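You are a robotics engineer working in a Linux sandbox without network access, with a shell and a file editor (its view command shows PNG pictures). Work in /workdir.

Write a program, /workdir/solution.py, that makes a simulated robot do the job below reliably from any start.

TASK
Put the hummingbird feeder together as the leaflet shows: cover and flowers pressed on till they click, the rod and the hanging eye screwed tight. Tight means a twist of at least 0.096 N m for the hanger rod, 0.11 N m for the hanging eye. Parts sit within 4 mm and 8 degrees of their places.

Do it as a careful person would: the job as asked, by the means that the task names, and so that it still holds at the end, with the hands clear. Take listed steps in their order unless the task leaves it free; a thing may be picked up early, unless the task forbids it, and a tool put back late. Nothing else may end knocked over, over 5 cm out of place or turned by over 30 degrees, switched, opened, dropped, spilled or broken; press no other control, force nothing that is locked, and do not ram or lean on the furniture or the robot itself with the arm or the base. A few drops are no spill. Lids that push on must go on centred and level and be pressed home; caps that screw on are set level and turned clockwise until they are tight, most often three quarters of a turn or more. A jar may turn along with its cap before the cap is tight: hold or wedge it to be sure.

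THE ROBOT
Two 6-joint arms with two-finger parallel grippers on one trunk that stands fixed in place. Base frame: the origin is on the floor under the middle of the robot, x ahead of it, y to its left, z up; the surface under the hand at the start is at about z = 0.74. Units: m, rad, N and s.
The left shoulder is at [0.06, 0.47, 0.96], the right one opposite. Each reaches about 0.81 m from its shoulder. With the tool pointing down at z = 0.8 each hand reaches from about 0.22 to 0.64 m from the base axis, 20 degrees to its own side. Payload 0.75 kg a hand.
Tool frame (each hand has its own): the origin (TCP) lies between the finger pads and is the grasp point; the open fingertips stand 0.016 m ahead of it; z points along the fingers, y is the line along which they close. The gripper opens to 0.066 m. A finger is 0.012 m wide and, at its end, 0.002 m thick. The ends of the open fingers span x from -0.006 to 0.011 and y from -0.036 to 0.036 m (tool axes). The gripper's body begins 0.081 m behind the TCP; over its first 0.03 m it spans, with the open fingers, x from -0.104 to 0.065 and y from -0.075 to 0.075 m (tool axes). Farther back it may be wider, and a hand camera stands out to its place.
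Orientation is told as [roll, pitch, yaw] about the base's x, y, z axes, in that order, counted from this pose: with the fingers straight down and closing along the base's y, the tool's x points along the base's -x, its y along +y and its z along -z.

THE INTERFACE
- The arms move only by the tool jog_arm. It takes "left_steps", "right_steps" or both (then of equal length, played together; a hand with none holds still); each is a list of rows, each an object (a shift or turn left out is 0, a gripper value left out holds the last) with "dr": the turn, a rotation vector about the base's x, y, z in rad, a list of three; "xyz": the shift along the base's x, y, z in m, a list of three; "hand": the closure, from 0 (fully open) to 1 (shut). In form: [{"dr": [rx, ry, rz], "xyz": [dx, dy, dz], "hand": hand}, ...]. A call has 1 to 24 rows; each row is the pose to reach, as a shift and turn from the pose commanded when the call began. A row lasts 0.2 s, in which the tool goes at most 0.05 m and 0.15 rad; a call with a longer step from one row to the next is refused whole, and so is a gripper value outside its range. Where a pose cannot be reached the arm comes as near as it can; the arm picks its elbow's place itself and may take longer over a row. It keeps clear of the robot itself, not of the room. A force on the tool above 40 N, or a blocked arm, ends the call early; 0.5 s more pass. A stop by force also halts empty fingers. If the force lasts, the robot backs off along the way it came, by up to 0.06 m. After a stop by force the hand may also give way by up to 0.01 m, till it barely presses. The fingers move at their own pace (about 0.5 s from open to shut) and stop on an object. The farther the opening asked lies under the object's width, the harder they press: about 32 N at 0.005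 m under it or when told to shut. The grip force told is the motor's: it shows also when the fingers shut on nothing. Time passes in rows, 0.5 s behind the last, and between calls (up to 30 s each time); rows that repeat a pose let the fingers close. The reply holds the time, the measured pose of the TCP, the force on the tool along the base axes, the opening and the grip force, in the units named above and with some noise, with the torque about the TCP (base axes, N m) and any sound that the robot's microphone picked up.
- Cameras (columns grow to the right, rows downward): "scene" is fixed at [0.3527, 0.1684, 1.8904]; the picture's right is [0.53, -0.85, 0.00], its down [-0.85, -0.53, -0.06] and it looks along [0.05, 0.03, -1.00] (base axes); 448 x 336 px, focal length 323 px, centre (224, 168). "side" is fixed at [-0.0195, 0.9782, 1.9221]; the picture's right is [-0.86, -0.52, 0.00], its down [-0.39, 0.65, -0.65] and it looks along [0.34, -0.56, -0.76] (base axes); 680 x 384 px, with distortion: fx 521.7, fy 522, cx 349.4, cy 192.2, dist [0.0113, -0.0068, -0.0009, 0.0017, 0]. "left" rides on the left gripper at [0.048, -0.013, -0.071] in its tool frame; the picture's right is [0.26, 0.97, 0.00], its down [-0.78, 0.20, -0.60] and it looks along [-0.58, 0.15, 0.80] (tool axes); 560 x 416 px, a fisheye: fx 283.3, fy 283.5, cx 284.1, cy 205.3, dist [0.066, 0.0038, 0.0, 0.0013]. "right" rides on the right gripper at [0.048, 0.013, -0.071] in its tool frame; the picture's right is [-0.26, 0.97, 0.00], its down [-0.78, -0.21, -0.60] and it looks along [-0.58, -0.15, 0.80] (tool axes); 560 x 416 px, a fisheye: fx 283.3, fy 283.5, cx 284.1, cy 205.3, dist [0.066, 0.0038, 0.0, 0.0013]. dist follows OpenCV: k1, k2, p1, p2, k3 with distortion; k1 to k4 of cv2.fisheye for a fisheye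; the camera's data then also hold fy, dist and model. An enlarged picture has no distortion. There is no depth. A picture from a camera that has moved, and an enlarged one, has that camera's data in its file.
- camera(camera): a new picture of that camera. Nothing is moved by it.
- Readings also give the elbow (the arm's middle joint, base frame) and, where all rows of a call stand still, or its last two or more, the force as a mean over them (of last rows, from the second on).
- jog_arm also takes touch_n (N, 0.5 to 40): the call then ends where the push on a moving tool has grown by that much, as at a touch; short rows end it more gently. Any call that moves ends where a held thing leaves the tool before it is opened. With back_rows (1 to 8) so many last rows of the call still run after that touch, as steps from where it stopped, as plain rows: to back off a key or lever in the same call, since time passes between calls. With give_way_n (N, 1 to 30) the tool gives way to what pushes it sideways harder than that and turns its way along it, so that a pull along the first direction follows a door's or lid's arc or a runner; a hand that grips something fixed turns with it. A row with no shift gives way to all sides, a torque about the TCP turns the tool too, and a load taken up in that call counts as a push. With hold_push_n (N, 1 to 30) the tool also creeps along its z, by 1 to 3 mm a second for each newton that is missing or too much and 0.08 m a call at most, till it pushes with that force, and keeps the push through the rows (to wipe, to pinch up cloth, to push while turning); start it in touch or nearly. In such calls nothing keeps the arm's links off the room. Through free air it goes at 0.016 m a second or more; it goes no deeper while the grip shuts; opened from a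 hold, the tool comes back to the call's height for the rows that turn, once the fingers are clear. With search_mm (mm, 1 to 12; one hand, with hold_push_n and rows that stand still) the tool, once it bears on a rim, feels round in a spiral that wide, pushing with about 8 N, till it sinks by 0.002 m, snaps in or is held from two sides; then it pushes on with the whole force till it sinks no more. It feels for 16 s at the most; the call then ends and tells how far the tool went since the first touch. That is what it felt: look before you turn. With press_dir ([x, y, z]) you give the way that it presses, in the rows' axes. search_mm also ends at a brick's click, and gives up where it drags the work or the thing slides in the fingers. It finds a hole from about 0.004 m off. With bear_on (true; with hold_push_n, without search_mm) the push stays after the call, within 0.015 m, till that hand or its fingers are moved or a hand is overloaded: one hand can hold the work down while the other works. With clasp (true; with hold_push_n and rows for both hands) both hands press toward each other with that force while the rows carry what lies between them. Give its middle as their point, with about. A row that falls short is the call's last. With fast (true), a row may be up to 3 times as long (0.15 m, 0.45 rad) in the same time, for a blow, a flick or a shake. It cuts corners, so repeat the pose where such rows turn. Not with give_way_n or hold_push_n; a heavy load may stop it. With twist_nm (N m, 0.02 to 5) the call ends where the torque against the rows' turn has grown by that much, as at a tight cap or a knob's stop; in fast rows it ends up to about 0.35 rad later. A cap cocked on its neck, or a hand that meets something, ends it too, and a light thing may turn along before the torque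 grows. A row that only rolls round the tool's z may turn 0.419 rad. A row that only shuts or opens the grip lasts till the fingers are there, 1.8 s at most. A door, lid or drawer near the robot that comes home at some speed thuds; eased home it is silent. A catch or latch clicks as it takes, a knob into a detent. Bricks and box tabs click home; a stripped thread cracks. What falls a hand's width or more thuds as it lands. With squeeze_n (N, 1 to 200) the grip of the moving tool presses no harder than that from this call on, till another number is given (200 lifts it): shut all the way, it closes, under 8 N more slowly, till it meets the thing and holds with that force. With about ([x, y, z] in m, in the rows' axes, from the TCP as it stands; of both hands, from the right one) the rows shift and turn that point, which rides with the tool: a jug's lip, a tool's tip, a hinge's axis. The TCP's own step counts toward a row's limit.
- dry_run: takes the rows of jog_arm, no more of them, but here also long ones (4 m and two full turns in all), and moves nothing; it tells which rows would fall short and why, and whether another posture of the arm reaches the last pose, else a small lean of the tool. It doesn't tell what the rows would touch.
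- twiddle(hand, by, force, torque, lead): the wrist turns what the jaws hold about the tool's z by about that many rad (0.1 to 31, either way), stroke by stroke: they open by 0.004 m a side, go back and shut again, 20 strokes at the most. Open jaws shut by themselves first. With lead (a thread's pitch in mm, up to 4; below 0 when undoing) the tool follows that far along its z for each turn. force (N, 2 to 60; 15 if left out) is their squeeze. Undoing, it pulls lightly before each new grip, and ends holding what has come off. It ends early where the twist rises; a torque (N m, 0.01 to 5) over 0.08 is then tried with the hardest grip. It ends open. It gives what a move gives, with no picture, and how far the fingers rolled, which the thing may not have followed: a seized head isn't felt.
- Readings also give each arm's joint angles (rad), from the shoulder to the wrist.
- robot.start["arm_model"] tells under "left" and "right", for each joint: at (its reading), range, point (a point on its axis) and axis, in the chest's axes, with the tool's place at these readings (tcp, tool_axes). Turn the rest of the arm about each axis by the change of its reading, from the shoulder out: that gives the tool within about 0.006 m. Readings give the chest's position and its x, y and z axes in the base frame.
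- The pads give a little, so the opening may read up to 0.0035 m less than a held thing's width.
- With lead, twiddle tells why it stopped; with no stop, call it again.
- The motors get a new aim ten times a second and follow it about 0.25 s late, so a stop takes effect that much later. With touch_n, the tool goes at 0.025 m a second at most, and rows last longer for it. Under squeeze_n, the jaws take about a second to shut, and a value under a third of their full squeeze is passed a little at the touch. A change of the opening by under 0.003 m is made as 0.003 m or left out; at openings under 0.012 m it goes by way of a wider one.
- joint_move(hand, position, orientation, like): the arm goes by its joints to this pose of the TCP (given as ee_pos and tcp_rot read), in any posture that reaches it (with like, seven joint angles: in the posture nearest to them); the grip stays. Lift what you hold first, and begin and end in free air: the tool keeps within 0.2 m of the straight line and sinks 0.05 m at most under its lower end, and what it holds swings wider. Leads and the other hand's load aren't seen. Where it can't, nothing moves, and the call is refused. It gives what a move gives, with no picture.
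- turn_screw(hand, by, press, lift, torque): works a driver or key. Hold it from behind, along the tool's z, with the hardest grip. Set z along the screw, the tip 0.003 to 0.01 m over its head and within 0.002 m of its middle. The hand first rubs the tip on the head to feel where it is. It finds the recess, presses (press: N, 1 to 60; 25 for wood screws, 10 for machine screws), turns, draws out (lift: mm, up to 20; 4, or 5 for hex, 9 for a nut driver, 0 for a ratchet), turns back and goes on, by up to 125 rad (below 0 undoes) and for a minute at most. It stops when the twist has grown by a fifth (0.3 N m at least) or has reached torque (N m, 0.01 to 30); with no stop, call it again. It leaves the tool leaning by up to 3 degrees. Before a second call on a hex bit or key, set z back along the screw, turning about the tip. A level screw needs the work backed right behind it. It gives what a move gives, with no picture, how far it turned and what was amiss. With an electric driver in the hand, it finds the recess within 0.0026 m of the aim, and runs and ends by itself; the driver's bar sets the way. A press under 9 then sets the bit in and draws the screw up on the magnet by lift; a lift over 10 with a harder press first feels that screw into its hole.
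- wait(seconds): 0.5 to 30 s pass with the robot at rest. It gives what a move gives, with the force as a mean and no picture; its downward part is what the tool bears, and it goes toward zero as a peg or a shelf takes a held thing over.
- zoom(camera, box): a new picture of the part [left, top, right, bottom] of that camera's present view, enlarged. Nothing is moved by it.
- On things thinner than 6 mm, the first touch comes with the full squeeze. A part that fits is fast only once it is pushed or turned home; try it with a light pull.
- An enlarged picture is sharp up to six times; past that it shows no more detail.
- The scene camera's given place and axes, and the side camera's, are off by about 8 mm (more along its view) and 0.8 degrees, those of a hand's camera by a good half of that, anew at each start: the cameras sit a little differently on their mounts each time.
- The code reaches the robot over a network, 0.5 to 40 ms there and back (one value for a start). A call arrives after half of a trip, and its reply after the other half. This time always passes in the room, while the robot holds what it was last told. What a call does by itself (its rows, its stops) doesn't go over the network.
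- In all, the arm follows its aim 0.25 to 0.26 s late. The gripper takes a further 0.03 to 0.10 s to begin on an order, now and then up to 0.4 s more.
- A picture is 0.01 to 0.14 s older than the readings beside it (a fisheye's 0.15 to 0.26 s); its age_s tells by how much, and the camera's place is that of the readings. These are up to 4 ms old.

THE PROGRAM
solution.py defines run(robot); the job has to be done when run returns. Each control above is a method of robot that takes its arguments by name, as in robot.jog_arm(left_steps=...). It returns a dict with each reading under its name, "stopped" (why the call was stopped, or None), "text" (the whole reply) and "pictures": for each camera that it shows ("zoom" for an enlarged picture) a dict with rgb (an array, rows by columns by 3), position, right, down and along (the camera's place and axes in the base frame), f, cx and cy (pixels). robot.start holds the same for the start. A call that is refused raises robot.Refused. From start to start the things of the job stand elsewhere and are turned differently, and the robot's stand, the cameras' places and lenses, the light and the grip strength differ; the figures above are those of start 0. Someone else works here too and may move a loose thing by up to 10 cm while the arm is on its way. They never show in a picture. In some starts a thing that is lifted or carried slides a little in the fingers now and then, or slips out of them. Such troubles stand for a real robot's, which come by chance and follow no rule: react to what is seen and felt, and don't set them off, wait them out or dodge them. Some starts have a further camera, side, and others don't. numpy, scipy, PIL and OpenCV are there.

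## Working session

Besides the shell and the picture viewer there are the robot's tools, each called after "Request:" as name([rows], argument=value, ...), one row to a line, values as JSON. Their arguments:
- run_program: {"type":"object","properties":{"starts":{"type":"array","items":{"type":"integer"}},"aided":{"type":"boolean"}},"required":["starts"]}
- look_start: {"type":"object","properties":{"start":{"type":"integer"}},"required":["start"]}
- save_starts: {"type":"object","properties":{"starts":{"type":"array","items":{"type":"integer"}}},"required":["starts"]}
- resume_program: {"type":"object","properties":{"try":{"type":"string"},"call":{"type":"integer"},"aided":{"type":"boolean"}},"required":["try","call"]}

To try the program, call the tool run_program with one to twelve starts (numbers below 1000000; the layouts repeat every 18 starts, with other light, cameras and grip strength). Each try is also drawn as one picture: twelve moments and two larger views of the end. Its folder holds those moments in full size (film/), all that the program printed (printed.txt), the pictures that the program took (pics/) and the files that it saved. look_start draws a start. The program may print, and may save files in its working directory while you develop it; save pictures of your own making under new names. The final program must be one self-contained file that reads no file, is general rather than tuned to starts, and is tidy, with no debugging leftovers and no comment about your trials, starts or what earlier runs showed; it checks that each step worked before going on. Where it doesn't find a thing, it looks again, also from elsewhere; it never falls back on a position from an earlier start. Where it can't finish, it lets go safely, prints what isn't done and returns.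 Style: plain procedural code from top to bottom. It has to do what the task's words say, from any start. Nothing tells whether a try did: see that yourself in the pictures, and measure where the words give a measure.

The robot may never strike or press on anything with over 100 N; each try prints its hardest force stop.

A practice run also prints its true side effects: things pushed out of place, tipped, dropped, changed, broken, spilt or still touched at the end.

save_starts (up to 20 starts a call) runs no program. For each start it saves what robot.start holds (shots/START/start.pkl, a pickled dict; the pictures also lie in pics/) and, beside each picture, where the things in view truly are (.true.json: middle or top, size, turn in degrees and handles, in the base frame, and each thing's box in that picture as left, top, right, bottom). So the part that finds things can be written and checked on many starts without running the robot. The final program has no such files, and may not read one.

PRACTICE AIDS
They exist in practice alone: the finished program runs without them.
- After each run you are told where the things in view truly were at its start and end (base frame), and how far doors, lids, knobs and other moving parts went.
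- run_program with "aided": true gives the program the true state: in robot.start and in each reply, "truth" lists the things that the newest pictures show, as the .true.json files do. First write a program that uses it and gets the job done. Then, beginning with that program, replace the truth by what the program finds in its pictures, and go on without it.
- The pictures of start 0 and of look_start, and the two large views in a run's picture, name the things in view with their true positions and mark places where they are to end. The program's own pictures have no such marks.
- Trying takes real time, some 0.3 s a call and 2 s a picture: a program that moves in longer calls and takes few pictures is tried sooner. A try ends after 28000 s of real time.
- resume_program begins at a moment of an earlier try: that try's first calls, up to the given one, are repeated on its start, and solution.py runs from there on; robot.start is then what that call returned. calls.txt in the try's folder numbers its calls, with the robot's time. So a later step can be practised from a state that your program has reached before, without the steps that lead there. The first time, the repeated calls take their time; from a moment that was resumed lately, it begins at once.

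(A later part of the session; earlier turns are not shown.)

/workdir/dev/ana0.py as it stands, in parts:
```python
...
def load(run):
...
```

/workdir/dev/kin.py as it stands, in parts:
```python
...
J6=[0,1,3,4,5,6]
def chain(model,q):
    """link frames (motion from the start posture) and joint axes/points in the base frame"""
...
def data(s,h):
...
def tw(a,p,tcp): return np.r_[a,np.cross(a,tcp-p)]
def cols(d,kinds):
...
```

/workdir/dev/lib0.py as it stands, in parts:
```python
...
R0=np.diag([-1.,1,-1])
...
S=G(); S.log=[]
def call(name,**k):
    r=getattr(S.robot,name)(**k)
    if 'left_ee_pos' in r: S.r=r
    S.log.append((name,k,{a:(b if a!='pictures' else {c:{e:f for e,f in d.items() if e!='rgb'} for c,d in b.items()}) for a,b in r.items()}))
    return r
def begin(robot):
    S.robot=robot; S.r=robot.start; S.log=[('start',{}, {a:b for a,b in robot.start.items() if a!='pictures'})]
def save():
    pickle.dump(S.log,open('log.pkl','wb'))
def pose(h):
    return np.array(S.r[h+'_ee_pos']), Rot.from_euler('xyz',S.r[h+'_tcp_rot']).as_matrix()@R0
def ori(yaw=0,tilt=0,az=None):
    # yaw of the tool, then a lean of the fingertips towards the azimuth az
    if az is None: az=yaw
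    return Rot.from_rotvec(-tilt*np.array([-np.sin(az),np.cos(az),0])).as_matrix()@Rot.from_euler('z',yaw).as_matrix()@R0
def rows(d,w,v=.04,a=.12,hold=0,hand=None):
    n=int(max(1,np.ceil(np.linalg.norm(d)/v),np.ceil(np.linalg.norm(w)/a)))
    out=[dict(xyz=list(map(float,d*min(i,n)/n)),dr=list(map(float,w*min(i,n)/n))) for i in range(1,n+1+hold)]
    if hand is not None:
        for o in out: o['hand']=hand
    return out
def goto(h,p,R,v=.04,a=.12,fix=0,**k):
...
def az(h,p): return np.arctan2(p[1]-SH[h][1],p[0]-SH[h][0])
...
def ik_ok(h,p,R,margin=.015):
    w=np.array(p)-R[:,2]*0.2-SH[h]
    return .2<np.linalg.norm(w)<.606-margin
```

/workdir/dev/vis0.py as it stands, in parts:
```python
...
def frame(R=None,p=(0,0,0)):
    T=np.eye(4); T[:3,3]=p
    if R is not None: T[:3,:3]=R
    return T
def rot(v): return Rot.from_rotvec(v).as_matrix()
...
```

```bash
cd /workdir/dev; cat > ana5.py <<'E'
from kin import *
w=np.r_[[1/.002]*3,[1/.0004]*3]
for s in (0,18,3):
    for h in ('right','left'):
        D=data(s,h); kinds=['joint','cam','base']
        A=np.vstack([cols(d,kinds)*w[:,None] for d in D]); y=np.concatenate([d['y']*w for d in D])
        sig=np.r_[[.04]*6,[.008]*3,[.005]*3,[.02,.02,.005],[.01]*3]
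        Cv=np.linalg.inv(A.T@A+np.diag(1/sig**2)); x=Cv@A.T@y; k=np.r_[[57.3]*9,[1e3]*3,[57.3]*3,[1e3]*3]
        print(s,h[0],np.round(x*k,1))
print('sd ',np.round(np.sqrt(np.diag(Cv))*k,1))
E
python3 ana5.py
cat > e3.py <<'E'
def run(robot):
    begin(robot)
    h='left'
    goto(h,[.5,.28,.88],ori(-.3))
    for axis in range(6):
        for sg in (1,-1):
            for i in range(7):
                d=np.zeros(6); d[axis]=sg*(.001 if axis<3 else .01)*(1 if i<5 else 4)
                call('jog_arm',left_steps=rows(d[:3],d[3:]))
    call('wait',seconds=3)
    rng=np.random.default_rng(0)
    for h in ('left','right'):
      for i in range(50):
        while True:
            p=np.array([.45,.28 if h=='left' else -.15,.9])+rng.uniform(-1,1,3)*[.12,.12,.05]
            a=az(h,p); R=ori(a+rng.uniform(-1,1),rng.uniform(0,.7),a+rng.uniform(-1,1))
            if ik_ok(h,p,R): break
        goto(h,p,R)
        for j in range(2):
            d=rng.normal(size=6)*np.repeat([.006,.04],3)
            call('jog_arm',**{h+'_steps':rows(d[:3],d[3:],.005,.05)})
      goto(h,[.35,.4*(1 if h=='left' else -1),1.0],ori())
    save()
E
cd ..; cat dev/lib0.py dev/e3.py > solution.py
```

```text
0 r [ 0.2 -0.7  0.3 -0.1 -0.8 -1.3  0.   0.  -0.1 -4.  -0.4  1.8 -0.3  0.3  0.  -0.2  0.5 -0.5]
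0 l [-0.9 -0.1 -0.3  2.7  0.3  1.6 -0.3 -0.2 -0.1 -6.  -5.9 -0.  -0.1  0.3  0.  -0.1  3.1 -0.6]
18 r [ 0.1 -0.6  0.3 -0.1 -0.8 -1.  -0.2  0.1 -0.1  0.1 -4.2  1.5 -0.2  0.2  0.  -1.5  0.4 -0.5]
18 l [-0.9 -0.1 -0.3  2.6  0.3  1.8  0.3 -0.2 -0.1  3.6 -3.6 -5.4 -0.1  0.3  0.  -0.6  1.8  0.1]
3 r [ 0.1 -0.5  0.2 -0.2 -1.4 -1.8 -0.2 -0.3 -0.1 -5.7  5.2 -0.6 -0.4 -0.1  0.  -5.4  0.5 -0.7]
3 l [-0.4 -0.3 -0.4  1.9  2.1  0.7 -0.  -0.3  0.  -2.6  1.1  3.7 -0.1  0.6  0.   6.6  3.4  1.5]
sd  [0.3 0.1 0.1 0.  0.  0.5 0.  0.  0.4 0.1 0.1 0.3 0.1 0.1 0.3 0.4 0.4 0.5]
```

Request:
run_program(starts=[0])

```text
start 0: the program ran to its end; ended at 531 s after 388 calls; force stops 0; side effects: none; picture: runs/006_start0/film.png
truly, at the start (base frame, m): nectar bowl middle [0.559, 0.286, 0.757], turned -135.0 degrees; perch ring middle [0.45, 0.585, 0.751], turned -90.0 degrees; ant moat middle [0.693, -0.178, 0.752], turned 27.0 degrees; feeder cover middle [0.565, 0.023, 0.757], turned -94.0 degrees; feeding flower middle [0.364, 0.07, 0.754], turned -90.0 degrees; feeding flower middle [0.364, 0.008, 0.754], turned -90.0 degrees; feeding flower middle [0.364, -0.054, 0.754], turned -90.0 degrees; feeding flower middle [0.447, 0.099, 0.754], turned -168.0 degrees; feeding flower middle [0.55, 0.13, 0.75], turned 11.0 degrees; hanger rod middle [0.618, 0.606, 0.753], turned -180.0 degrees; hanging eye middle [0.422, -0.117, 0.765], turned -90.0 degrees; cream parts tray middle [0.482, -0.025, 0.747], turned -90.0 degrees
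truly, at the end (base frame, m): nectar bowl middle [0.559, 0.286, 0.757], turned -135.0 degrees; perch ring middle [0.45, 0.585, 0.751], turned -90.0 degrees; ant moat middle [0.693, -0.178, 0.752], turned 27.0 degrees; feeder cover middle [0.565, 0.023, 0.757], turned -94.0 degrees; feeding flower middle [0.364, 0.07, 0.754], turned -90.0 degrees; feeding flower middle [0.364, 0.008, 0.754], turned -90.0 degrees; feeding flower middle [0.364, -0.054, 0.754], turned -90.0 degrees; feeding flower middle [0.447, 0.099, 0.754], turned -168.0 degrees; feeding flower middle [0.55, 0.13, 0.75], turned 11.0 degrees; hanger rod middle [0.618, 0.606, 0.753], turned -180.0 degrees; hanging eye middle [0.422, -0.117, 0.765], turned -90.0 degrees; cream parts tray middle [0.49, 0.596, 0.747], turned -90.0 degrees
```

```bash
cd /workdir/dev; cat > ana6.py <<'E'
from kin import *
def ik(model,T,q):
    q=np.array(q,float)
    for _ in range(8):
        ax,pt,Ts,tool=chain(model,q)
        e=np.r_[Rot.from_matrix(T[:3,:3]@tool[:3,:3].T).as_rotvec(),T[:3,3]-tool[:3,3]]
        J=np.array([tw(a,p,tool[:3,3]) for a,p in zip(ax,pt)]).T
        q[J6]+=np.linalg.solve(J,e)
    return q[J6]
def readT(r,h): return frame(Rot.from_euler('xyz',r[h+'_tcp_rot']).as_matrix()@R0,r[h+'_ee_pos'])
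def lags(run,h):
    log=pickle.load(open(run+'/log.pkl','rb')); st=log[0][2]; model=st['arm_model'][h]
    cmd=readT(st,h); out=[]; qp=np.array(st[h+'_joint angles'])[J6]
    for name,k,r in log[1:]:
        if name=='jog_arm' and h+'_steps' in k:
            row=k[h+'_steps'][-1]; cmd=frame(rot(row['dr'])@cmd[:3,:3],cmd[:3,3]+row['xyz'])
        elif name!='wait': continue
        q=ik(model,readT(r,h),r[h+'_joint angles']); qc=ik(model,cmd,r[h+'_joint angles'])
        out.append(dict(q=q,lag=qc-q,dq=q-qp,cmd=cmd,T=readT(r,h),F=r[h+'_force'],M=r[h+'_moment'],t=r['t'])); qp=q
    return out
if __name__=='__main__':
    L=lags(sys.argv[1],'left')
    for i,d in enumerate(L[:44]+L[83:87]): print(i,np.round(1000*(d['T'][:3,3]-L[0]['T'][:3,3]),1),np.round(1000*d['lag']).astype(int),np.round(1000*d['dq']).astype(int),d['F'])
E
python3 ana6.py $(ls -d ../runs/*|tail -1)
```

```text
0 [0. 0. 0.] [ -1  11 -16 -11  -9   5] [-465  401    0    9 -395 -769] [-8.3, 3.6, 0.1]
1 [ 2.5 -0.6  0.5] [ -2   9 -12 -10  -7   4] [ 0  4 -9 -2  0  0] [-9.2, 4.2, -0.4]
2 [ 4.6 -0.5  0.6] [  0   9 -11 -10  -4   5] [-2  3 -6  1 -1 -2] [-6.7, 2.8, 0.6]
3 [4.9 0.4 0.7] [  1  12 -17 -10  -2   8] [-2  0  0  0  0 -4] [-7.3, 2.6, -0.6]
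4 [5.6 1.  0.6] [  2  14 -20 -10   0   9] [-2  1 -2  0  1 -2] [-8.6, 3.7, 0.6]
5 [6.7 0.9 0.6] [  2  15 -21 -11   2  10] [-1  2 -4  1 -1 -1] [-9.4, 3.9, -1.1]
6 [10.9  0.7  0.4] [  2  15 -23 -11   6   9] [ -3  12 -20   0   6  -3] [-10.0, 4.1, -0.3]
7 [14.9  1.5 -0.2] [  3  16 -27 -11  10   9] [ -5  11 -17   0   5  -3] [-10.0, 4.4, -1.3]
8 [15.1  1.6 -0.1] [  4  12 -18 -11   4  10] [ 0  2 -3  0  4  0] [-8.3, 3.6, -1.2]
9 [15.1  1.6 -0.1] [  5   8 -13 -11   1  11] [0 0 0 0 0 0] [-3.6, 1.5, 1.1]
10 [15.1  1.6 -0.2] [  6   5  -8 -11  -1  12] [0 0 0 0 0 0] [-0.8, 0.9, 1.6]
11 [15.   1.6 -0.3] [  7   2  -3 -11  -2  12] [0 0 1 0 0 0] [2.2, -1.7, 3.1]
12 [12.9  2.5 -2.8] [  7  -1  -6 -11  -3  13] [ 0  0  8  0 -2  0] [6.7, -1.8, 0.6]
13 [ 8.3  3.  -8. ] [  8 -13  -4 -12  -5  16] [ 2  0 19  1 -7  0] [8.1, -2.5, 0.3]
14 [  3.8   3.6 -13.1] [  9 -24  -3 -11  -5  17] [ 3 -1 20 -1 -9  3] [10.1, -3.6, 0.1]
15 [  2.6   4.  -14.6] [  7 -25  -8 -11  -1  15] [ 0 -1  7  0 -4  0] [10.9, -4.1, -1.5]
16 [  2.6   4.1 -14.5] [  5 -26  -6 -11  -3  13] [0 0 0 0 0 0] [9.7, -3.6, -1.9]
17 [  1.8   4.4 -15.3] [  3 -26  -9 -11   1  11] [ 0 -2  6  0 -4  0] [10.2, -4.4, -0.8]
18 [  2.2   5.3 -15. ] [  3 -27  -7 -11  -1   9] [-2  0  0  0  1  0] [11.1, -4.7, -0.9]
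19 [  2.2   7.1 -14.9] [  5 -25  -8 -11  -1  11] [-3 -2  4  0 -1 -3] [10.6, -4.0, -1.6]
20 [  2.3  10.3 -14.4] [  3 -26  -5 -11  -3   9] [-6 -4  6  0 -1 -6] [10.5, -3.9, -2.0]
21 [  2.5  13.8 -13.3] [  3 -26  -2 -12  -6   9] [-7 -5  5  1  0 -8] [10.4, -5.1, -1.5]
22 [  2.3  14.3 -13.4] [  5 -24  -6 -11  -5  12] [-1 -1  2  0 -1 -1] [5.3, -1.4, -2.1]
23 [  2.3  14.3 -13.3] [  7 -22  -8 -11  -4  14] [0 0 0 0 0 0] [8.6, -2.7, -1.9]
24 [  2.2  13.9 -13.2] [  8 -20 -12 -11  -1  17] [ 1 -1  2  0 -2 -1] [4.7, -1.4, -1.5]
25 [  1.6  13.1 -13. ] [  8 -18 -15 -11   0  17] [ 2 -1  1  0  0  2] [-0.4, 0.0, -3.1]
26 [  1.8  12.9 -12.7] [ 10 -17 -15 -11   0  16] [ 0  0 -2  0  1  2] [-1.9, 2.2, -2.6]
27 [  3.2   8.9 -10.6] [ 11 -12 -16 -12   5  18] [ 7  0 -8  0 -1  6] [-4.6, 2.1, -2.2]
28 [ 2.8  4.4 -8.9] [  9  -6 -20 -11   8  17] [10 -1 -4 -1  0  8] [-4.2, 2.0, -2.8]
29 [ 2.7  4.  -8.6] [  8  -7 -21 -11   9  16] [ 1  0 -1  0  1  1] [-4.8, 2.2, -2.4]
30 [ 2.4  4.  -8.4] [  8  -8 -21 -11   9  16] [ 0  0 -1  0  3  0] [-4.3, 1.8, -2.9]
31 [ 2.3  3.8 -7.9] [  8 -11 -19 -12   7  17] [ 0  1 -4  1  5 -1] [-3.9, 2.5, -3.0]
32 [ 2.3  3.4 -6.9] [  7 -11 -18 -12   6  16] [ 1 -1 -2  0  3  1] [-3.5, 1.8, -3.3]
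33 [ 2.   3.1 -6.4] [  7 -12 -18 -12   5  15] [ 1  0 -2  0  4  1] [-4.1, 1.4, -3.6]
34 [ 1.7  2.7 -4.4] [  6 -17 -16 -13   4  14] [ 1  0 -7  0 12  1] [-2.9, 2.4, -2.7]
35 [ 1.7  3.  -2.7] [  7 -21 -19 -13   7  15] [-1 -1 -4  0  7 -1] [-2.5, 1.7, -4.9]
36 [ 1.8  2.9 -2.4] [  6 -20 -16 -13   4  15] [ 0  0 -1  0  1  0] [1.8, -0.9, -2.6]
37 [ 1.9  2.8 -2.2] [  6 -19 -13 -13   0  15] [ 0  0 -1  0  1  0] [2.5, -0.8, -2.4]
38 [ 2.3  2.4 -2. ] [  6 -17 -12 -13   0  14] [ 1 -1  0  0 -3  1] [5.9, -2.8, -0.9]
39 [ 2.8  2.1 -2. ] [  6 -16  -9 -12  -1  14] [ 0  1 -1  0 -2  0] [6.9, -2.6, -0.4]
40 [ 3.   2.2 -2.1] [  6 -14  -9 -12  -1  14] [ 0 -1  2  0 -3  0] [6.5, -3.4, -0.3]
41 [ 4.4  1.7 -2.3] [  6  -9  -6 -11  -2  14] [  0  -1   2  -1 -10   0] [6.4, -2.0, 0.2]
42 [ 3.5  1.8 -4.8] [  6  -3  -9 -13  -2  15] [  0   0   9   2 -10  -1] [6.5, -2.7, 0.5]
43 [ 3.7  2.3 -4.9] [  9  -1 -13 -19   3  20] [ 1  0  0 -4  0  2] [-1.5, 1.4, 0.4]
44 [  2.5   2.6 -14.5] [  5 -22 -13 -10   6   3] [  0   0   0  -1   0 -38] [4.7, -2.3, -2.6]
45 [  1.7   2.3 -13.6] [  5 -22 -10 -11  -3   7] [  1   0  -3   1   8 -44] [4.6, -2.3, -3.2]
46 [  2.3   2.1 -13.2] [  5 -19 -12 -12   4   9] [ 0 -2  3  0 -6 -2] [5.4, -1.4, -1.4]
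47 [-10.1 -53.  -27.5] [  8 -24   3 -40 -10  43] [ 293  -89  316 -690 -447 -446] [7.4, -5.7, -3.6]
```

```bash
cd /workdir/dev; python3 -c "import matplotlib; print(matplotlib.__version__)"; cat > plot.py <<'E'
import numpy as np, cv2
def panel(series,title='',w=420,h=260,line=False):
    im=np.full((h,w,3),255,np.uint8)
    X=np.concatenate([np.asarray(s[0],float) for s in series]); Y=np.concatenate([np.asarray(s[1],float) for s in series])
    x0,x1,y0,y1=X.min(),X.max()+1e-9,Y.min(),Y.max()+1e-9
    f=lambda x,y:(int(45+(x-x0)/(x1-x0)*(w-55)),int(h-20-(y-y0)/(y1-y0)*(h-40)))
    for y in np.linspace(y0,y1,5):
        cv2.line(im,f(x0,y),f(x1,y),(220,220,220)); cv2.putText(im,'%.4g'%y if abs(y)>100 else '%.1f'%y,(0,f(x0,y)[1]+4),0,.38,(0,0,0))
    for x in np.linspace(x0,x1,5):
        cv2.line(im,f(x,y0),f(x,y1),(220,220,220)); cv2.putText(im,'%.3g'%x,(f(x,y0)[0]-18,h-4),0,.38,(0,0,0))
    for s,c in zip(series,[(200,0,0),(0,0,220),(0,150,0),(0,0,0),(200,0,200),(0,160,200)]):
        P=[f(x,y) for x,y in zip(*s)]
        for p in P: cv2.circle(im,p,2,c,-1)
        if line: cv2.polylines(im,[np.array(P)],False,c)
    cv2.putText(im,title,(60,12),0,.45,(0,0,0))
    return im
def grid(ps,cols,out='/workdir/pics/m.png',rgb=False):
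    ps=list(ps)
    while len(ps)%cols: ps.append(np.zeros_like(ps[0]))
    im=np.vstack([np.hstack(ps[i:i+cols]) for i in range(0,len(ps),cols)])
    cv2.imwrite(out,im[:,:,::-1] if rgb else im)
E
cat > ana7.py <<'E'
from ana6 import *
from plot import *
ps=[]
for h in ('left','right'):
    L=lags(sys.argv[1],h); L=L[86:] if h=='left' else L[1:]
    lag=np.array([d['lag'] for d in L])*1000; dq=np.array([d['dq'] for d in L])*1000
    for j in range(6):
        i=np.arange(len(L)); a=dq[:,j]>4; b=dq[:,j]<-4; c=~a&~b
        ps.append(panel([(i[m],lag[m,j]) for m in (a,b,c)],f'{h} j{j+1}'))
grid(ps,3)
E
python3 ana7.py $(ls -d ../runs/*|tail -1)
```

```text
Traceback (most recent call last):
  File "<string>", line 1, in <module>
    import matplotlib; print(matplotlib.__version__)
    ^^^^^^^^^^^^^^^^^
ModuleNotFoundError: No module named 'matplotlib'
```

View /workdir/pics/m.png

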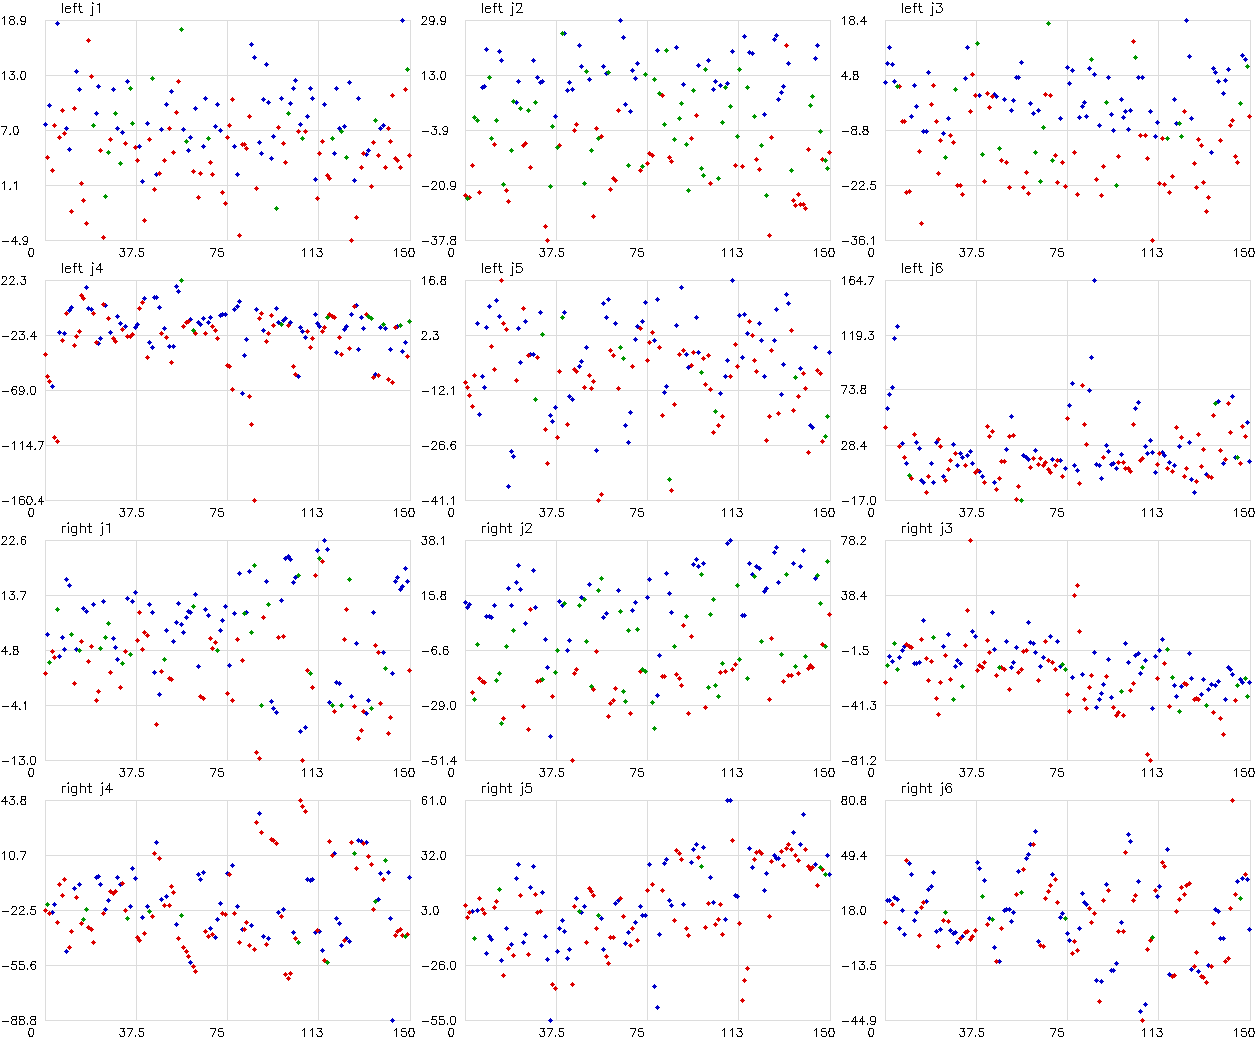

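```bash
cd /workdir/dev; cat > ana7.py <<'E'
from ana6 import *
from plot import *
ps=[]
run=sys.argv[1]
log=pickle.load(open(run+'/log.pkl','rb')); st=log[0][2]
for h in ('left',):
    model=st['arm_model'][h]
    L=lags(run,h)
    def full(q): a=np.zeros(7); a[J6]=q; return a
    rows=[];ys=[]
    for d in L:
        ax,pt,Ts,tool=chain(model,full(d['q'])); J=np.array([tw(a,p,tool[:3,3]) for a,p in zip(ax,pt)]).T
        d['J']=J; d['tau']=J.T@np.r_[d['M'],d['F']]
        Ji=np.linalg.inv(J); d['B']=np.c_[Ji[:,:3]@d['cmd'][:3,:3],Ji[:,3:]]
        for j in range(6):
            if abs(d['dq'][j])>.005:
                a=np.zeros(18); a[:6]=-d['B'][j]; a[6+j]=np.sign(d['dq'][j]); a[12+j]=1; rows.append(a); ys.append(d['lag'][j])
    A=np.array(rows);y=np.array(ys); x=np.linalg.lstsq(A,y)[0]; print(np.round(x*1000,1),(y-A@x).std())
    lag=np.array([d['lag']+d['B']@x[:6] for d in L])*1000; dq=np.array([d['dq'] for d in L])*1000; tau=np.array([d['tau'] for d in L])
    for j in range(6):
        i=np.arange(len(L)); a=dq[:,j]>4; b=dq[:,j]<-4; c=~a&~b
        ps.append(panel([(i[m],lag[m,j]) for m in (a,b,c)],f'{h} j{j+1}'))
    for j in range(6):
        a=dq[:,j]>4; b=dq[:,j]<-4; c=~a&~b
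        ps.append(panel([(tau[m,j],lag[m,j]) for m in (a,b,c)],f'{h} j{j+1} vs tau'))
grid(ps,3)
E
python3 ana7.py $(ls -d ../runs/*|tail -1)
```

```text
[ 15.  -12.9   5.9   0.1   0.4   6.8   2.8  15.9   7.7   4.4   4.9   3.6  -1.2 -18.1  -6.5   0.6  -1.3  -6.7] 0.004850504618715832
```

View /workdir/pics/m.png

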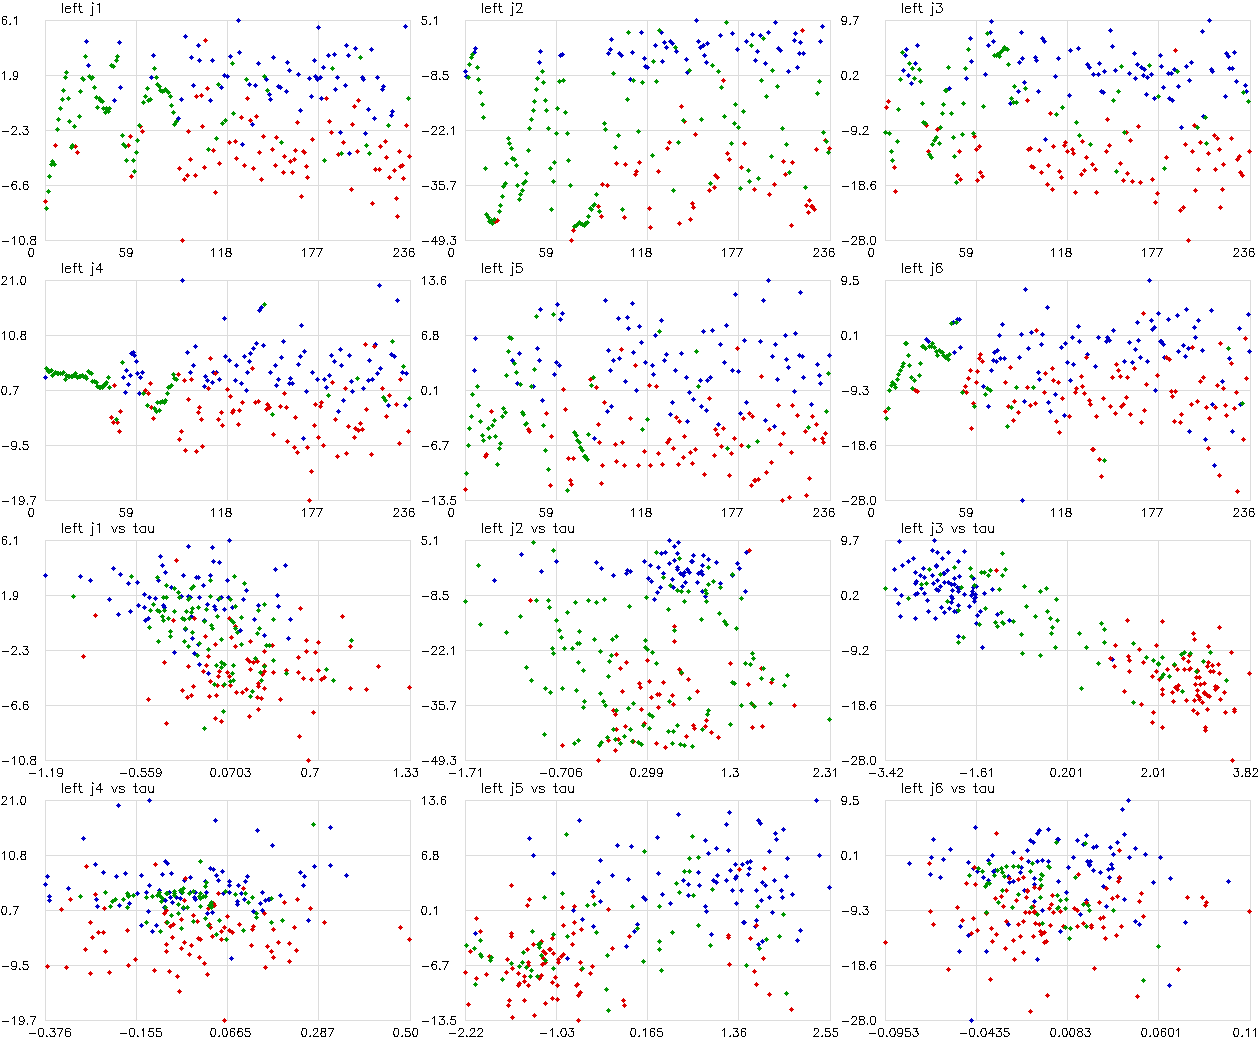

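```bash
cd /workdir/dev; cat > libk.py <<'E'
J6=[0,1,3,4,5,6]
def frame(R=None,p=(0,0,0)):
    T=np.eye(4); T[:3,3]=p
    if R is not None: T[:3,:3]=R
    return T
def rot(v): return Rot.from_rotvec(v).as_matrix()
def fk(h,q):
    m=S.robot.start['arm_model'][h]; T=frame(None,[0,0,.96]); ax=[];pt=[]
    for k,j in enumerate(J6):
        a=np.array(m['axis'][j]); a/=np.linalg.norm(a); p=np.array(m['point'][j])
        ax.append(T[:3,:3]@a); pt.append(T[:3,:3]@p+T[:3,3])
        R=rot(a*(q[k]-m['at'][j])); T=T@frame(R,p-R@p)
    T=T@frame(Rot.from_matrix(np.array(m['tool_axes']).T).as_matrix(),m['tcp']); ax=np.array(ax)
    return T,np.vstack([ax.T,np.cross(ax,T[:3,3]-np.array(pt)).T])
def joints(h): return np.array(S.r[h+'_joint angles'])[J6]
def jstep(h,dqs,**k):
    q=joints(h); T0=fk(h,q)[0]; out=[]
    for dq in dqs:
        T=fk(h,q+dq)[0]
        out.append(dict(xyz=(T[:3,3]-T0[:3,3]).tolist(),dr=Rot.from_matrix(T[:3,:3]@T0[:3,:3].T).as_rotvec().tolist()))
    return call('jog_arm',**{h+'_steps':out},**k)
E
cat > e4.py <<'E'
def run(robot):
    begin(robot)
    h='left'
    goto(h,[.5,.28,.88],ori(-.3))
    for j in range(6):
        st=[.002,.006,.004,.003,.003,.003][j]
        for sg,n in ((1,10),(-1,14),(1,14)):
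            for i in range(n):
                d=np.zeros(6); d[j]=sg*st
                jstep(h,[d])
    save()
E
cd ..; cat dev/lib0.py dev/libk.py dev/e4.py > solution.py
```

```text
(no output)
```

Request:
run_program(starts=[0])

```text
start 0: the program ran to its end; ended at 173 s after 229 calls; force stops 0; side effects: none; picture: runs/007_start0/film.png
truly, at the start (base frame, m): nectar bowl middle [0.559, 0.286, 0.757], turned -135.0 degrees; perch ring middle [0.45, 0.585, 0.751], turned -90.0 degrees; ant moat middle [0.693, -0.178, 0.752], turned 27.0 degrees; feeder cover middle [0.565, 0.023, 0.757], turned -94.0 degrees; feeding flower middle [0.364, 0.07, 0.754], turned -90.0 degrees; feeding flower middle [0.364, 0.008, 0.754], turned -90.0 degrees; feeding flower middle [0.364, -0.054, 0.754], turned -90.0 degrees; feeding flower middle [0.447, 0.099, 0.754], turned -168.0 degrees; feeding flower middle [0.55, 0.13, 0.75], turned 11.0 degrees; hanger rod middle [0.618, 0.606, 0.753], turned -180.0 degrees; hanging eye middle [0.422, -0.117, 0.765], turned -90.0 degrees; cream parts tray middle [0.482, -0.025, 0.747], turned -90.0 degrees
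truly, at the end (base frame, m): nectar bowl middle [0.559, 0.286, 0.757], turned -135.0 degrees; perch ring middle [0.45, 0.585, 0.751], turned -90.0 degrees; ant moat middle [0.693, -0.178, 0.752], turned 27.0 degrees; feeder cover middle [0.565, 0.023, 0.757], turned -94.0 degrees; feeding flower middle [0.364, 0.07, 0.754], turned -90.0 degrees; feeding flower middle [0.364, 0.008, 0.754], turned -90.0 degrees; feeding flower middle [0.364, -0.054, 0.754], turned -90.0 degrees; feeding flower middle [0.447, 0.099, 0.754], turned -168.0 degrees; feeding flower middle [0.55, 0.13, 0.75], turned 11.0 degrees; hanger rod middle [0.618, 0.606, 0.753], turned -180.0 degrees; hanging eye middle [0.422, -0.117, 0.765], turned -90.0 degrees; cream parts tray middle [0.482, -0.025, 0.747], turned -90.0 degrees; cream parts tray middle [0.49, 0.596, 0.747], turned -90.0 degrees; hummingbird feeder leaflet middle [0.814, 0.287, 0.873], turned -92.0 degrees
```

```bash
cd /workdir/dev; cat > ana8.py <<'E'
from ana6 import *
from plot import *
L=lags(sys.argv[1],'left'); q=np.array([d['q'] for d in L])*1000; c=q+np.array([d['lag'] for d in L])*1000
ps=[]
for j in range(6):
    s=slice(38*j,38*j+39)
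    ps.append(panel([(c[s,j]-c[s,j][0],q[s,j]-q[s,j][0])],f'j{j+1}',line=True))
for j in range(6):
    s=slice(38*j,38*j+39)
    ps.append(panel([(np.arange(39),q[s,k]-q[s,k][0]) if k!=j else ([0],[0]) for k in range(6)],f'others during j{j+1}',line=True))
grid(ps,3)
E
python3 ana8.py $(ls -d ../runs/*|tail -1)
```

```text
(no output)
```

View /workdir/pics/m.png

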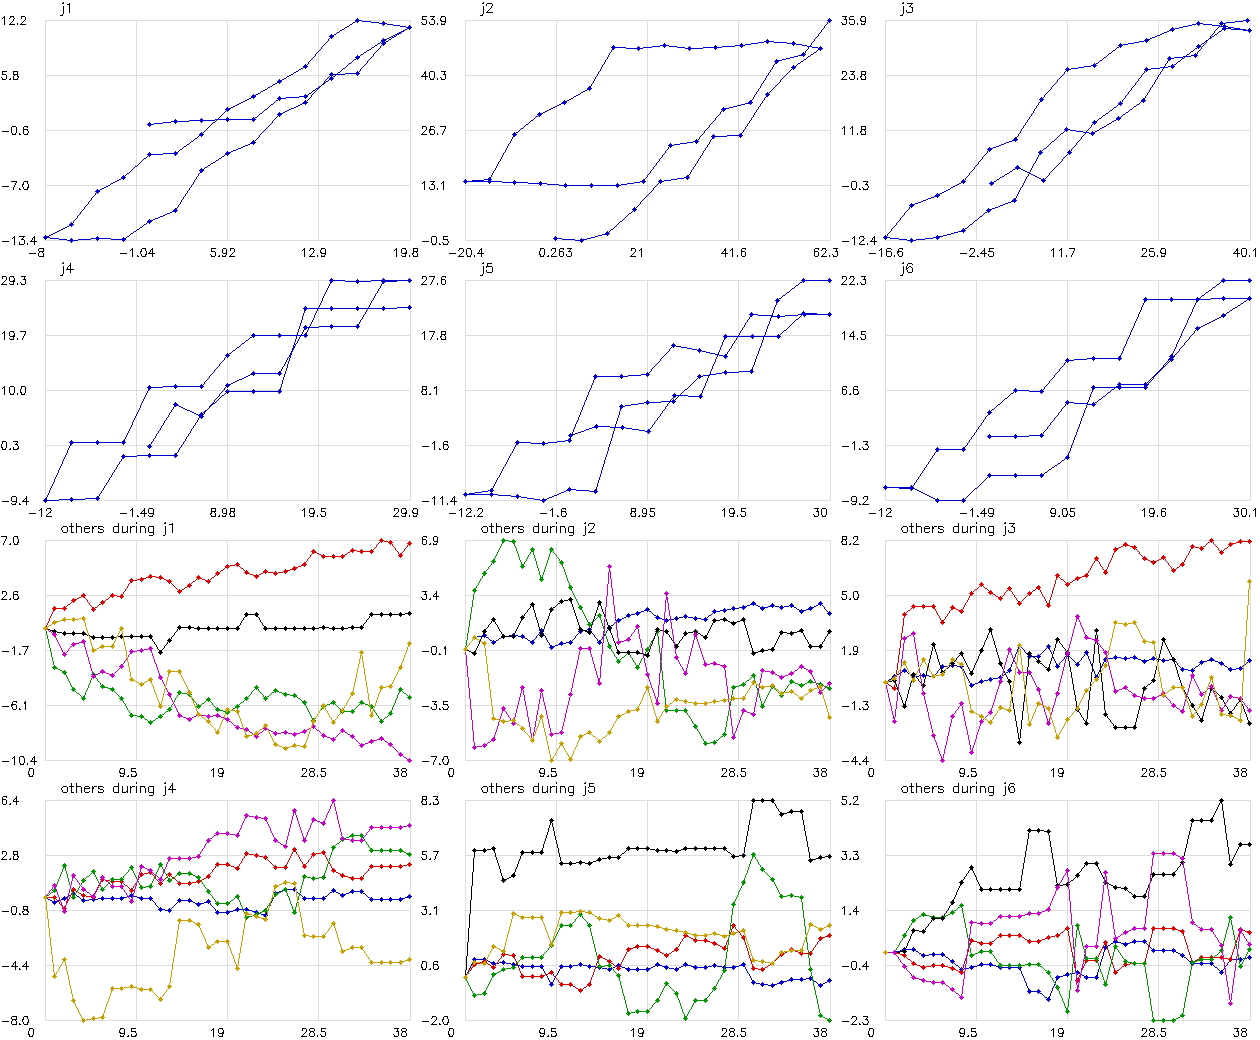

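```bash
cd /workdir/dev; cat > e5.py <<'E'
def run(robot):
    begin(robot)
    h='left'
    rng=np.random.default_rng(0)
    styles={'a':[12,12,0],'b':[12,12,8,4,0],'c':[20,20,10,0],'d':[12,12,9,6,4,2,0],'e':[6,6,0],'f':[20,20,15,10,5,0]}
    for P,yaw in (([.5,.28,.80],-.3),([.42,.2,.86],.4)):
      goto(h,P,ori(yaw))
      for n,st in styles.items():
        for amp in (0,.001):
            c=np.zeros(3); res=[]
            for i in range(9):
                t=rng.normal(size=3)*amp*[1,1,0]; d=t-c; c=t
                call('jog_arm',left_steps=[dict(xyz=(d+[0,0,z/1000]).tolist()) for z in st])
                res.append(pose(h)[0]-c)
            res=np.array(res)*1000
            call('jog_arm',left_steps=[dict(xyz=[0,0,-.002]),dict(xyz=[0,0,-.004])]); a=pose(h)[0]*1000-c*1000-res[-1]
            call('jog_arm',left_steps=[dict(xyz=(-c+[0,0,.004]).tolist())])
            print(n,amp,np.round(res[0]-res[1:].mean(0),1),np.round(res[1:].std(0),2),'then',np.round(a,1))
    save()
E
cd ..; cat dev/lib0.py dev/libk.py dev/e5.py > solution.py
```

```text
(no output)
```

Request:
run_program(starts=[0])

```text
start 0: the program ran to its end; ended at 363 s after 266 calls; force stops 0; side effects: none; picture: runs/008_start0/film.png
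truly, at the start (base frame, m): nectar bowl middle [0.559, 0.286, 0.757], turned -135.0 degrees; perch ring middle [0.45, 0.585, 0.751], turned -90.0 degrees; ant moat middle [0.693, -0.178, 0.752], turned 27.0 degrees; feeder cover middle [0.565, 0.023, 0.757], turned -94.0 degrees; feeding flower middle [0.364, 0.07, 0.754], turned -90.0 degrees; feeding flower middle [0.364, 0.008, 0.754], turned -90.0 degrees; feeding flower middle [0.364, -0.054, 0.754], turned -90.0 degrees; feeding flower middle [0.447, 0.099, 0.754], turned -168.0 degrees; feeding flower middle [0.55, 0.13, 0.75], turned 11.0 degrees; hanger rod middle [0.618, 0.606, 0.753], turned -180.0 degrees; hanging eye middle [0.422, -0.117, 0.765], turned -90.0 degrees; cream parts tray middle [0.482, -0.025, 0.747], turned -90.0 degrees
truly, at the end (base frame, m): nectar bowl middle [0.559, 0.286, 0.757], turned -135.0 degrees; perch ring middle [0.45, 0.585, 0.751], turned -90.0 degrees; ant moat middle [0.693, -0.178, 0.752], turned 27.0 degrees; feeder cover middle [0.565, 0.023, 0.757], turned -94.0 degrees; feeding flower middle [0.364, 0.07, 0.754], turned -90.0 degrees; feeding flower middle [0.364, 0.008, 0.754], turned -90.0 degrees; feeding flower middle [0.364, -0.054, 0.754], turned -90.0 degrees; feeding flower middle [0.447, 0.099, 0.754], turned -168.0 degrees; feeding flower middle [0.55, 0.13, 0.75], turned 11.0 degrees; hanger rod middle [0.618, 0.606, 0.753], turned -180.0 degrees; hanging eye middle [0.422, -0.117, 0.765], turned -90.0 degrees; cream parts tray middle [0.482, -0.025, 0.747], turned -90.0 degrees; hummingbird feeder leaflet middle [0.814, 0.287, 0.873], turned -92.0 degrees; cream parts tray middle [0.49, 0.596, 0.747], turned -90.0 degrees
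a 0 [-0.3 -1.9  0.7] [0.75 0.4  0.61] then [ 0.8 -0.3 -1.9]
a 0.001 [ 0.5  0.5 -1. ] [0.98 0.73 1.16] then [ 1.1 -0.4 -0.3]
b 0 [-1.3 -0.4 -0.7] [0.54 0.15 0.22] then [ 1.1 -0.7 -0.3]
b 0.001 [ 0.3 -0.3  0.1] [0.87 0.87 0.58] then [ 1.7 -0.6 -0.1]
c 0 [-1.9  0.5 -1.3] [0.73 0.43 0.41] then [-0.5  0.3 -1.8]
c 0.001 [-0.5 -1.6 -0.4] [0.46 0.34 1.05] then [ 0.9 -0.9 -1.5]
d 0 [-0.2 -0.9 -0.1] [0.19 0.23 0.11] then [ 1.1 -0.3 -2.6]
d 0.001 [ 0.3  0.2 -0.6] [0.68 0.59 0.7 ] then [ 1.8 -0.7 -0.2]
e 0 [ 0.7 -0.1  0.2] [0.33 0.15 0.14] then [ 1.3 -0.8 -0.2]
e 0.001 [ 0.9 -1.5 -0.2] [0.88 1.02 0.65] then [ 2.5 -1.1  0.1]
f 0 [-0.9  0.2 -1. ] [0.44 0.21 0.41] then [ 0.2 -0.1 -2.9]
f 0.001 [-0.5  0.6 -1.7] [0.96 0.55 1.11] then [-0.4  0.4 -3.6]
a 0 [-0.2  1.3 -1.1] [0.35 0.37 0.14] then [ 1.5 -0.9 -0.3]
a 0.001 [-0.3 -0.4  0.4] [0.69 0.8  1.39] then [ 0.9 -0.4 -1.1]
b 0 [-0.5  1.3 -1.2] [0.17 0.12 0.27] then [ 0.9 -0.8 -0.6]
b 0.001 [-0.9  0.6  1.5] [0.43 0.4  1.01] then [ 0.4 -0.5 -1.1]
c 0 [ 0.4  0.2 -0.7] [0.49 0.28 0.62] then [ 0.9 -0.8 -1.2]
c 0.001 [-0.6  1.   0.7] [0.83 0.29 1.48] then [ 0.4 -0.3 -1.5]
d 0 [-0.  -0.2 -0.3] [0.47 0.3  0.41] then [ 1.  -0.4 -0.6]
d 0.001 [ 0.3 -0.9 -0.8] [0.25 0.83 0.88] then [ 1.5 -1.3 -0.7]
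e 0 [0.6 0.2 0.2] [0.25 0.24 0.13] then [ 1.3 -0.9 -0.7]
e 0.001 [ 0.5 -1.2  0.7] [0.7  0.7  0.94] then [ 1.5 -1.3  0.1]
f 0 [-0.1 -0.1 -0.2] [0.22 0.2  0.34] then [ 0.9 -0.9 -1.5]
f 0.001 [-0.9  0.4 -2.5] [0.49 0.62 1.43] then [ 0.2 -0.2 -1.2]
```

```bash
cd /workdir/dev; cat > ana9.py <<'E'
from ana6 import *
L=lags(sys.argv[1],'left')
for a in (12+11*2*2+11-1,12+11*2*4+11-1+0):
  for d in L[a-10:a+13]:
    print(np.round(1000*(d['cmd'][:3,3]-[.5,.28,.8]),1),np.round(1000*(d['T'][:3,3]-d['cmd'][:3,3]),1),np.round(1000*d['lag']).astype(int),np.round(1000*Rot.from_matrix(d['T'][:3,:3]@d['cmd'][:3,:3].T).as_rotvec()),round(d['t'],2))
  print()
E
python3 ana9.py $(ls -d ../runs/*|tail -1)
```

```text
Traceback (most recent call last):
  File "/workdir/dev/ana9.py", line 2, in <module>
    L=lags(sys.argv[1],'left')
  File "/workdir/dev/ana6.py", line 16, in lags
    row=k[h+'_steps'][-1]; cmd=frame(rot(row['dr'])@cmd[:3,:3],cmd[:3,3]+row['xyz'])
                                         ~~~^^^^^^
KeyError: 'dr'
```

```bash
cd /workdir/dev; sed -i "s/rot(row\['dr'\])/rot(row.get('dr',[0,0,0]))/; s/+row\['xyz'\])/+row.get('xyz',[0,0,0]))/" ana6.py; python3 ana9.py $(ls -d ../runs/*|tail -1)
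```

```text
[1.  1.4 0. ] [-2.8 -0.2  2.4] [  2  12 -14 -13   3   7] [-11.   3.   2.] 72.6
[-2.4  1.2  0. ] [-2.4  1.2  0.6] [  5   7 -11 -12   1  10] [-8.  7.  1.] 74.0
[0.4 0.4 0. ] [-3.2  1.5  2.7] [  4  16 -19 -12   4   9] [-10.   3.   2.] 75.3
[ 0.3 -0.4  0. ] [-2.1  1.6  4.3] [  5  16 -13 -12  -2  10] [-10.   3.   2.] 76.6
[-0.1 -0.8  0. ] [-2.   2.1  3.6] [  6  16 -16 -12   3  11] [-10.   1.   2.] 78.0
[-0.3  0.1  0. ] [-1.8  1.2  3.4] [  5  14 -13 -12   2   9] [-10.   1.   2.] 79.3
[-0.5 -0.   0. ] [-1.8  1.5  3. ] [  6  14 -14 -12   3  10] [-10.   1.   2.] 80.7
[ 0.3 -0.1  0. ] [-2.4  1.5  2.8] [  5  15 -17 -12   5   9] [-10.   1.   2.] 82.0
[-2.4  0.5  0. ] [-2.7  0.9  2. ] [  4  12 -14 -12   3  10] [-9.  4.  0.] 83.3
[-2.4  0.5 -4. ] [-1.8 -0.   4.5] [  3  15 -11 -14   0  11] [-12.   1.  -0.] 84.3
[ 0. -0.  0.] [-4.8  0.8  0.6] [  2  14 -24 -13   9  10] [-10.   5.   0.] 85.0
[ 0. -0.  0.] [-3.2  0.3  2.8] [  3  14 -16 -13   3   9] [-11.   3.   1.] 87.0
[ 0. -0.  0.] [-3.1  0.6  2.7] [  3  14 -17 -13   3   9] [-11.   3.   1.] 88.9
[ 0. -0.  0.] [-3.1  1.3  2.9] [  5  14 -16 -13   1  11] [-10.   5.   1.] 90.8
[ 0. -0.  0.] [-3.3  1.4  3. ] [  5  15 -16 -13  -1  11] [-10.   6.   1.] 92.8
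[ 0. -0.  0.] [-3.1  1.3  3. ] [  5  14 -15 -13  -1  11] [-10.   6.   1.] 94.7
[ 0. -0.  0.] [-2.8  1.1  3. ] [  4  14 -14 -13  -1  11] [-10.   5.   1.] 96.6
[ 0. -0.  0.] [-2.8  1.2  2.9] [  5  13 -14 -13   0  11] [-10.   5.   1.] 98.6
[ 0. -0.  0.] [-3.   1.3  2.8] [  5  14 -15 -13   1  11] [-10.   5.   1.] 100.5
[ 0. -0.  0.] [-2.7  1.2  2.8] [  5  13 -14 -13   0  11] [-10.   5.   1.] 102.5
[ 0. -0. -4.] [-1.6  0.9  4.2] [  5  16 -15 -14   4  11] [-13.  -1.   2.] 103.4
[ 0. -0.  0.] [-1.7  0.9  0. ] [  5   8 -15 -14  11  11] [-12.   1.   2.] 104.1
[-0.5 -1.9  0. ] [-3.2  2.   0. ] [  6   9 -16 -14   4  13] [-9.  8.  1.] 106.1

[-0.5  1.8  0. ] [-3.7  1.2 -1.3] [  4   4 -13 -14   1  11] [-8. 12.  1.] 136.3
[-0.4  2.6  0. ] [-3.8  1.1 -1.5] [  4   4 -14 -14   2  11] [-8. 12.  1.] 137.5
[-1.2  0.2  0. ] [-3.8  3.4 -1.5] [  9   5 -16 -14   1  15] [-7. 14.  1.] 138.6
[ 1.1 -0.9  0. ] [-4.7  3.6 -0.1] [  8  12 -22 -14   3  15] [-8. 12.  1.] 139.8
[ 0.9 -0.7  0. ] [-4.1  3.2  0. ] [  8  11 -21 -14   4  15] [-8. 10.  0.] 140.9
[-0.8  2.3  0. ] [-3.7  1.5 -1.5] [  5   4 -13 -14   2  12] [-8. 12.  1.] 142.0
[-0.5 -1.1  0. ] [-5.7  3.3 -1.7] [  6   7 -20 -14  -2  14] [-5. 18.  0.] 143.2
[-0.   0.8  0. ] [-5.7  1.7 -1.7] [  4   7 -21 -15   3  10] [-7. 15.  2.] 144.3
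[-0.2 -1.4  0. ] [-5.7  3.9 -1.2] [  8   9 -21 -15  -2  14] [-6. 19.  2.] 145.5
[-0.2 -1.4 -4. ] [-3.2  2.8  2.9] [  8  15 -18 -14   0  14] [-9.  7.  1.] 146.4
[-0.  0.  0.] [-3.3  1.3 -1.2] [  5   6 -17 -14   8  11] [-9.  7.  1.] 147.1
[-0.  0.  0.] [-2.9  1.6  1.9] [  5  11 -14 -14   0  12] [-9.  7.  1.] 148.9
[-0.  0.  0.] [-2.8  1.8  2.2] [  6  12 -14 -14  -1  12] [-9.  7.  1.] 150.6
[-0.  0.  0.] [-2.5  1.6  2.4] [  6  11 -12 -14  -2  12] [-9.  7.  1.] 152.3
[-0.  0.  0.] [-2.   1.4  3.1] [  6  13 -13 -13   1  12] [-11.   3.   1.] 154.1
[-0.  0.  0.] [-1.9  1.4  3. ] [  6  13 -12 -13   1  12] [-11.   3.   1.] 155.8
[-0.  0.  0.] [-2.   1.5  3. ] [  6  13 -13 -13   1  12] [-11.   3.   1.] 157.6
[-0.  0.  0.] [-2.2  1.5  3. ] [  6  14 -14 -13   1  12] [-11.   3.   1.] 159.3
[-0.  0.  0.] [-1.5  1.2  3.5] [  6  12 -10 -13  -2  12] [-11.   3.   1.] 161.1
[-0.  0.  0.] [-1.4  1.1  3.3] [  6  13 -11 -14   2  13] [-12.   2.   1.] 162.8
[-0.  0. -4.] [-1.2  1.   4.4] [  6  15 -12 -14   2  11] [-13.  -0.   2.] 163.7
[-0.  0.  0.] [-1.4  1.   0.3] [  6   7 -12 -14   9  11] [-12.   2.   2.] 164.5
[ 0.3 -1.3  0. ] [-2.3  1.9  2.1] [  6  11 -14 -13   1  12] [-10.   5.   2.] 166.2
```

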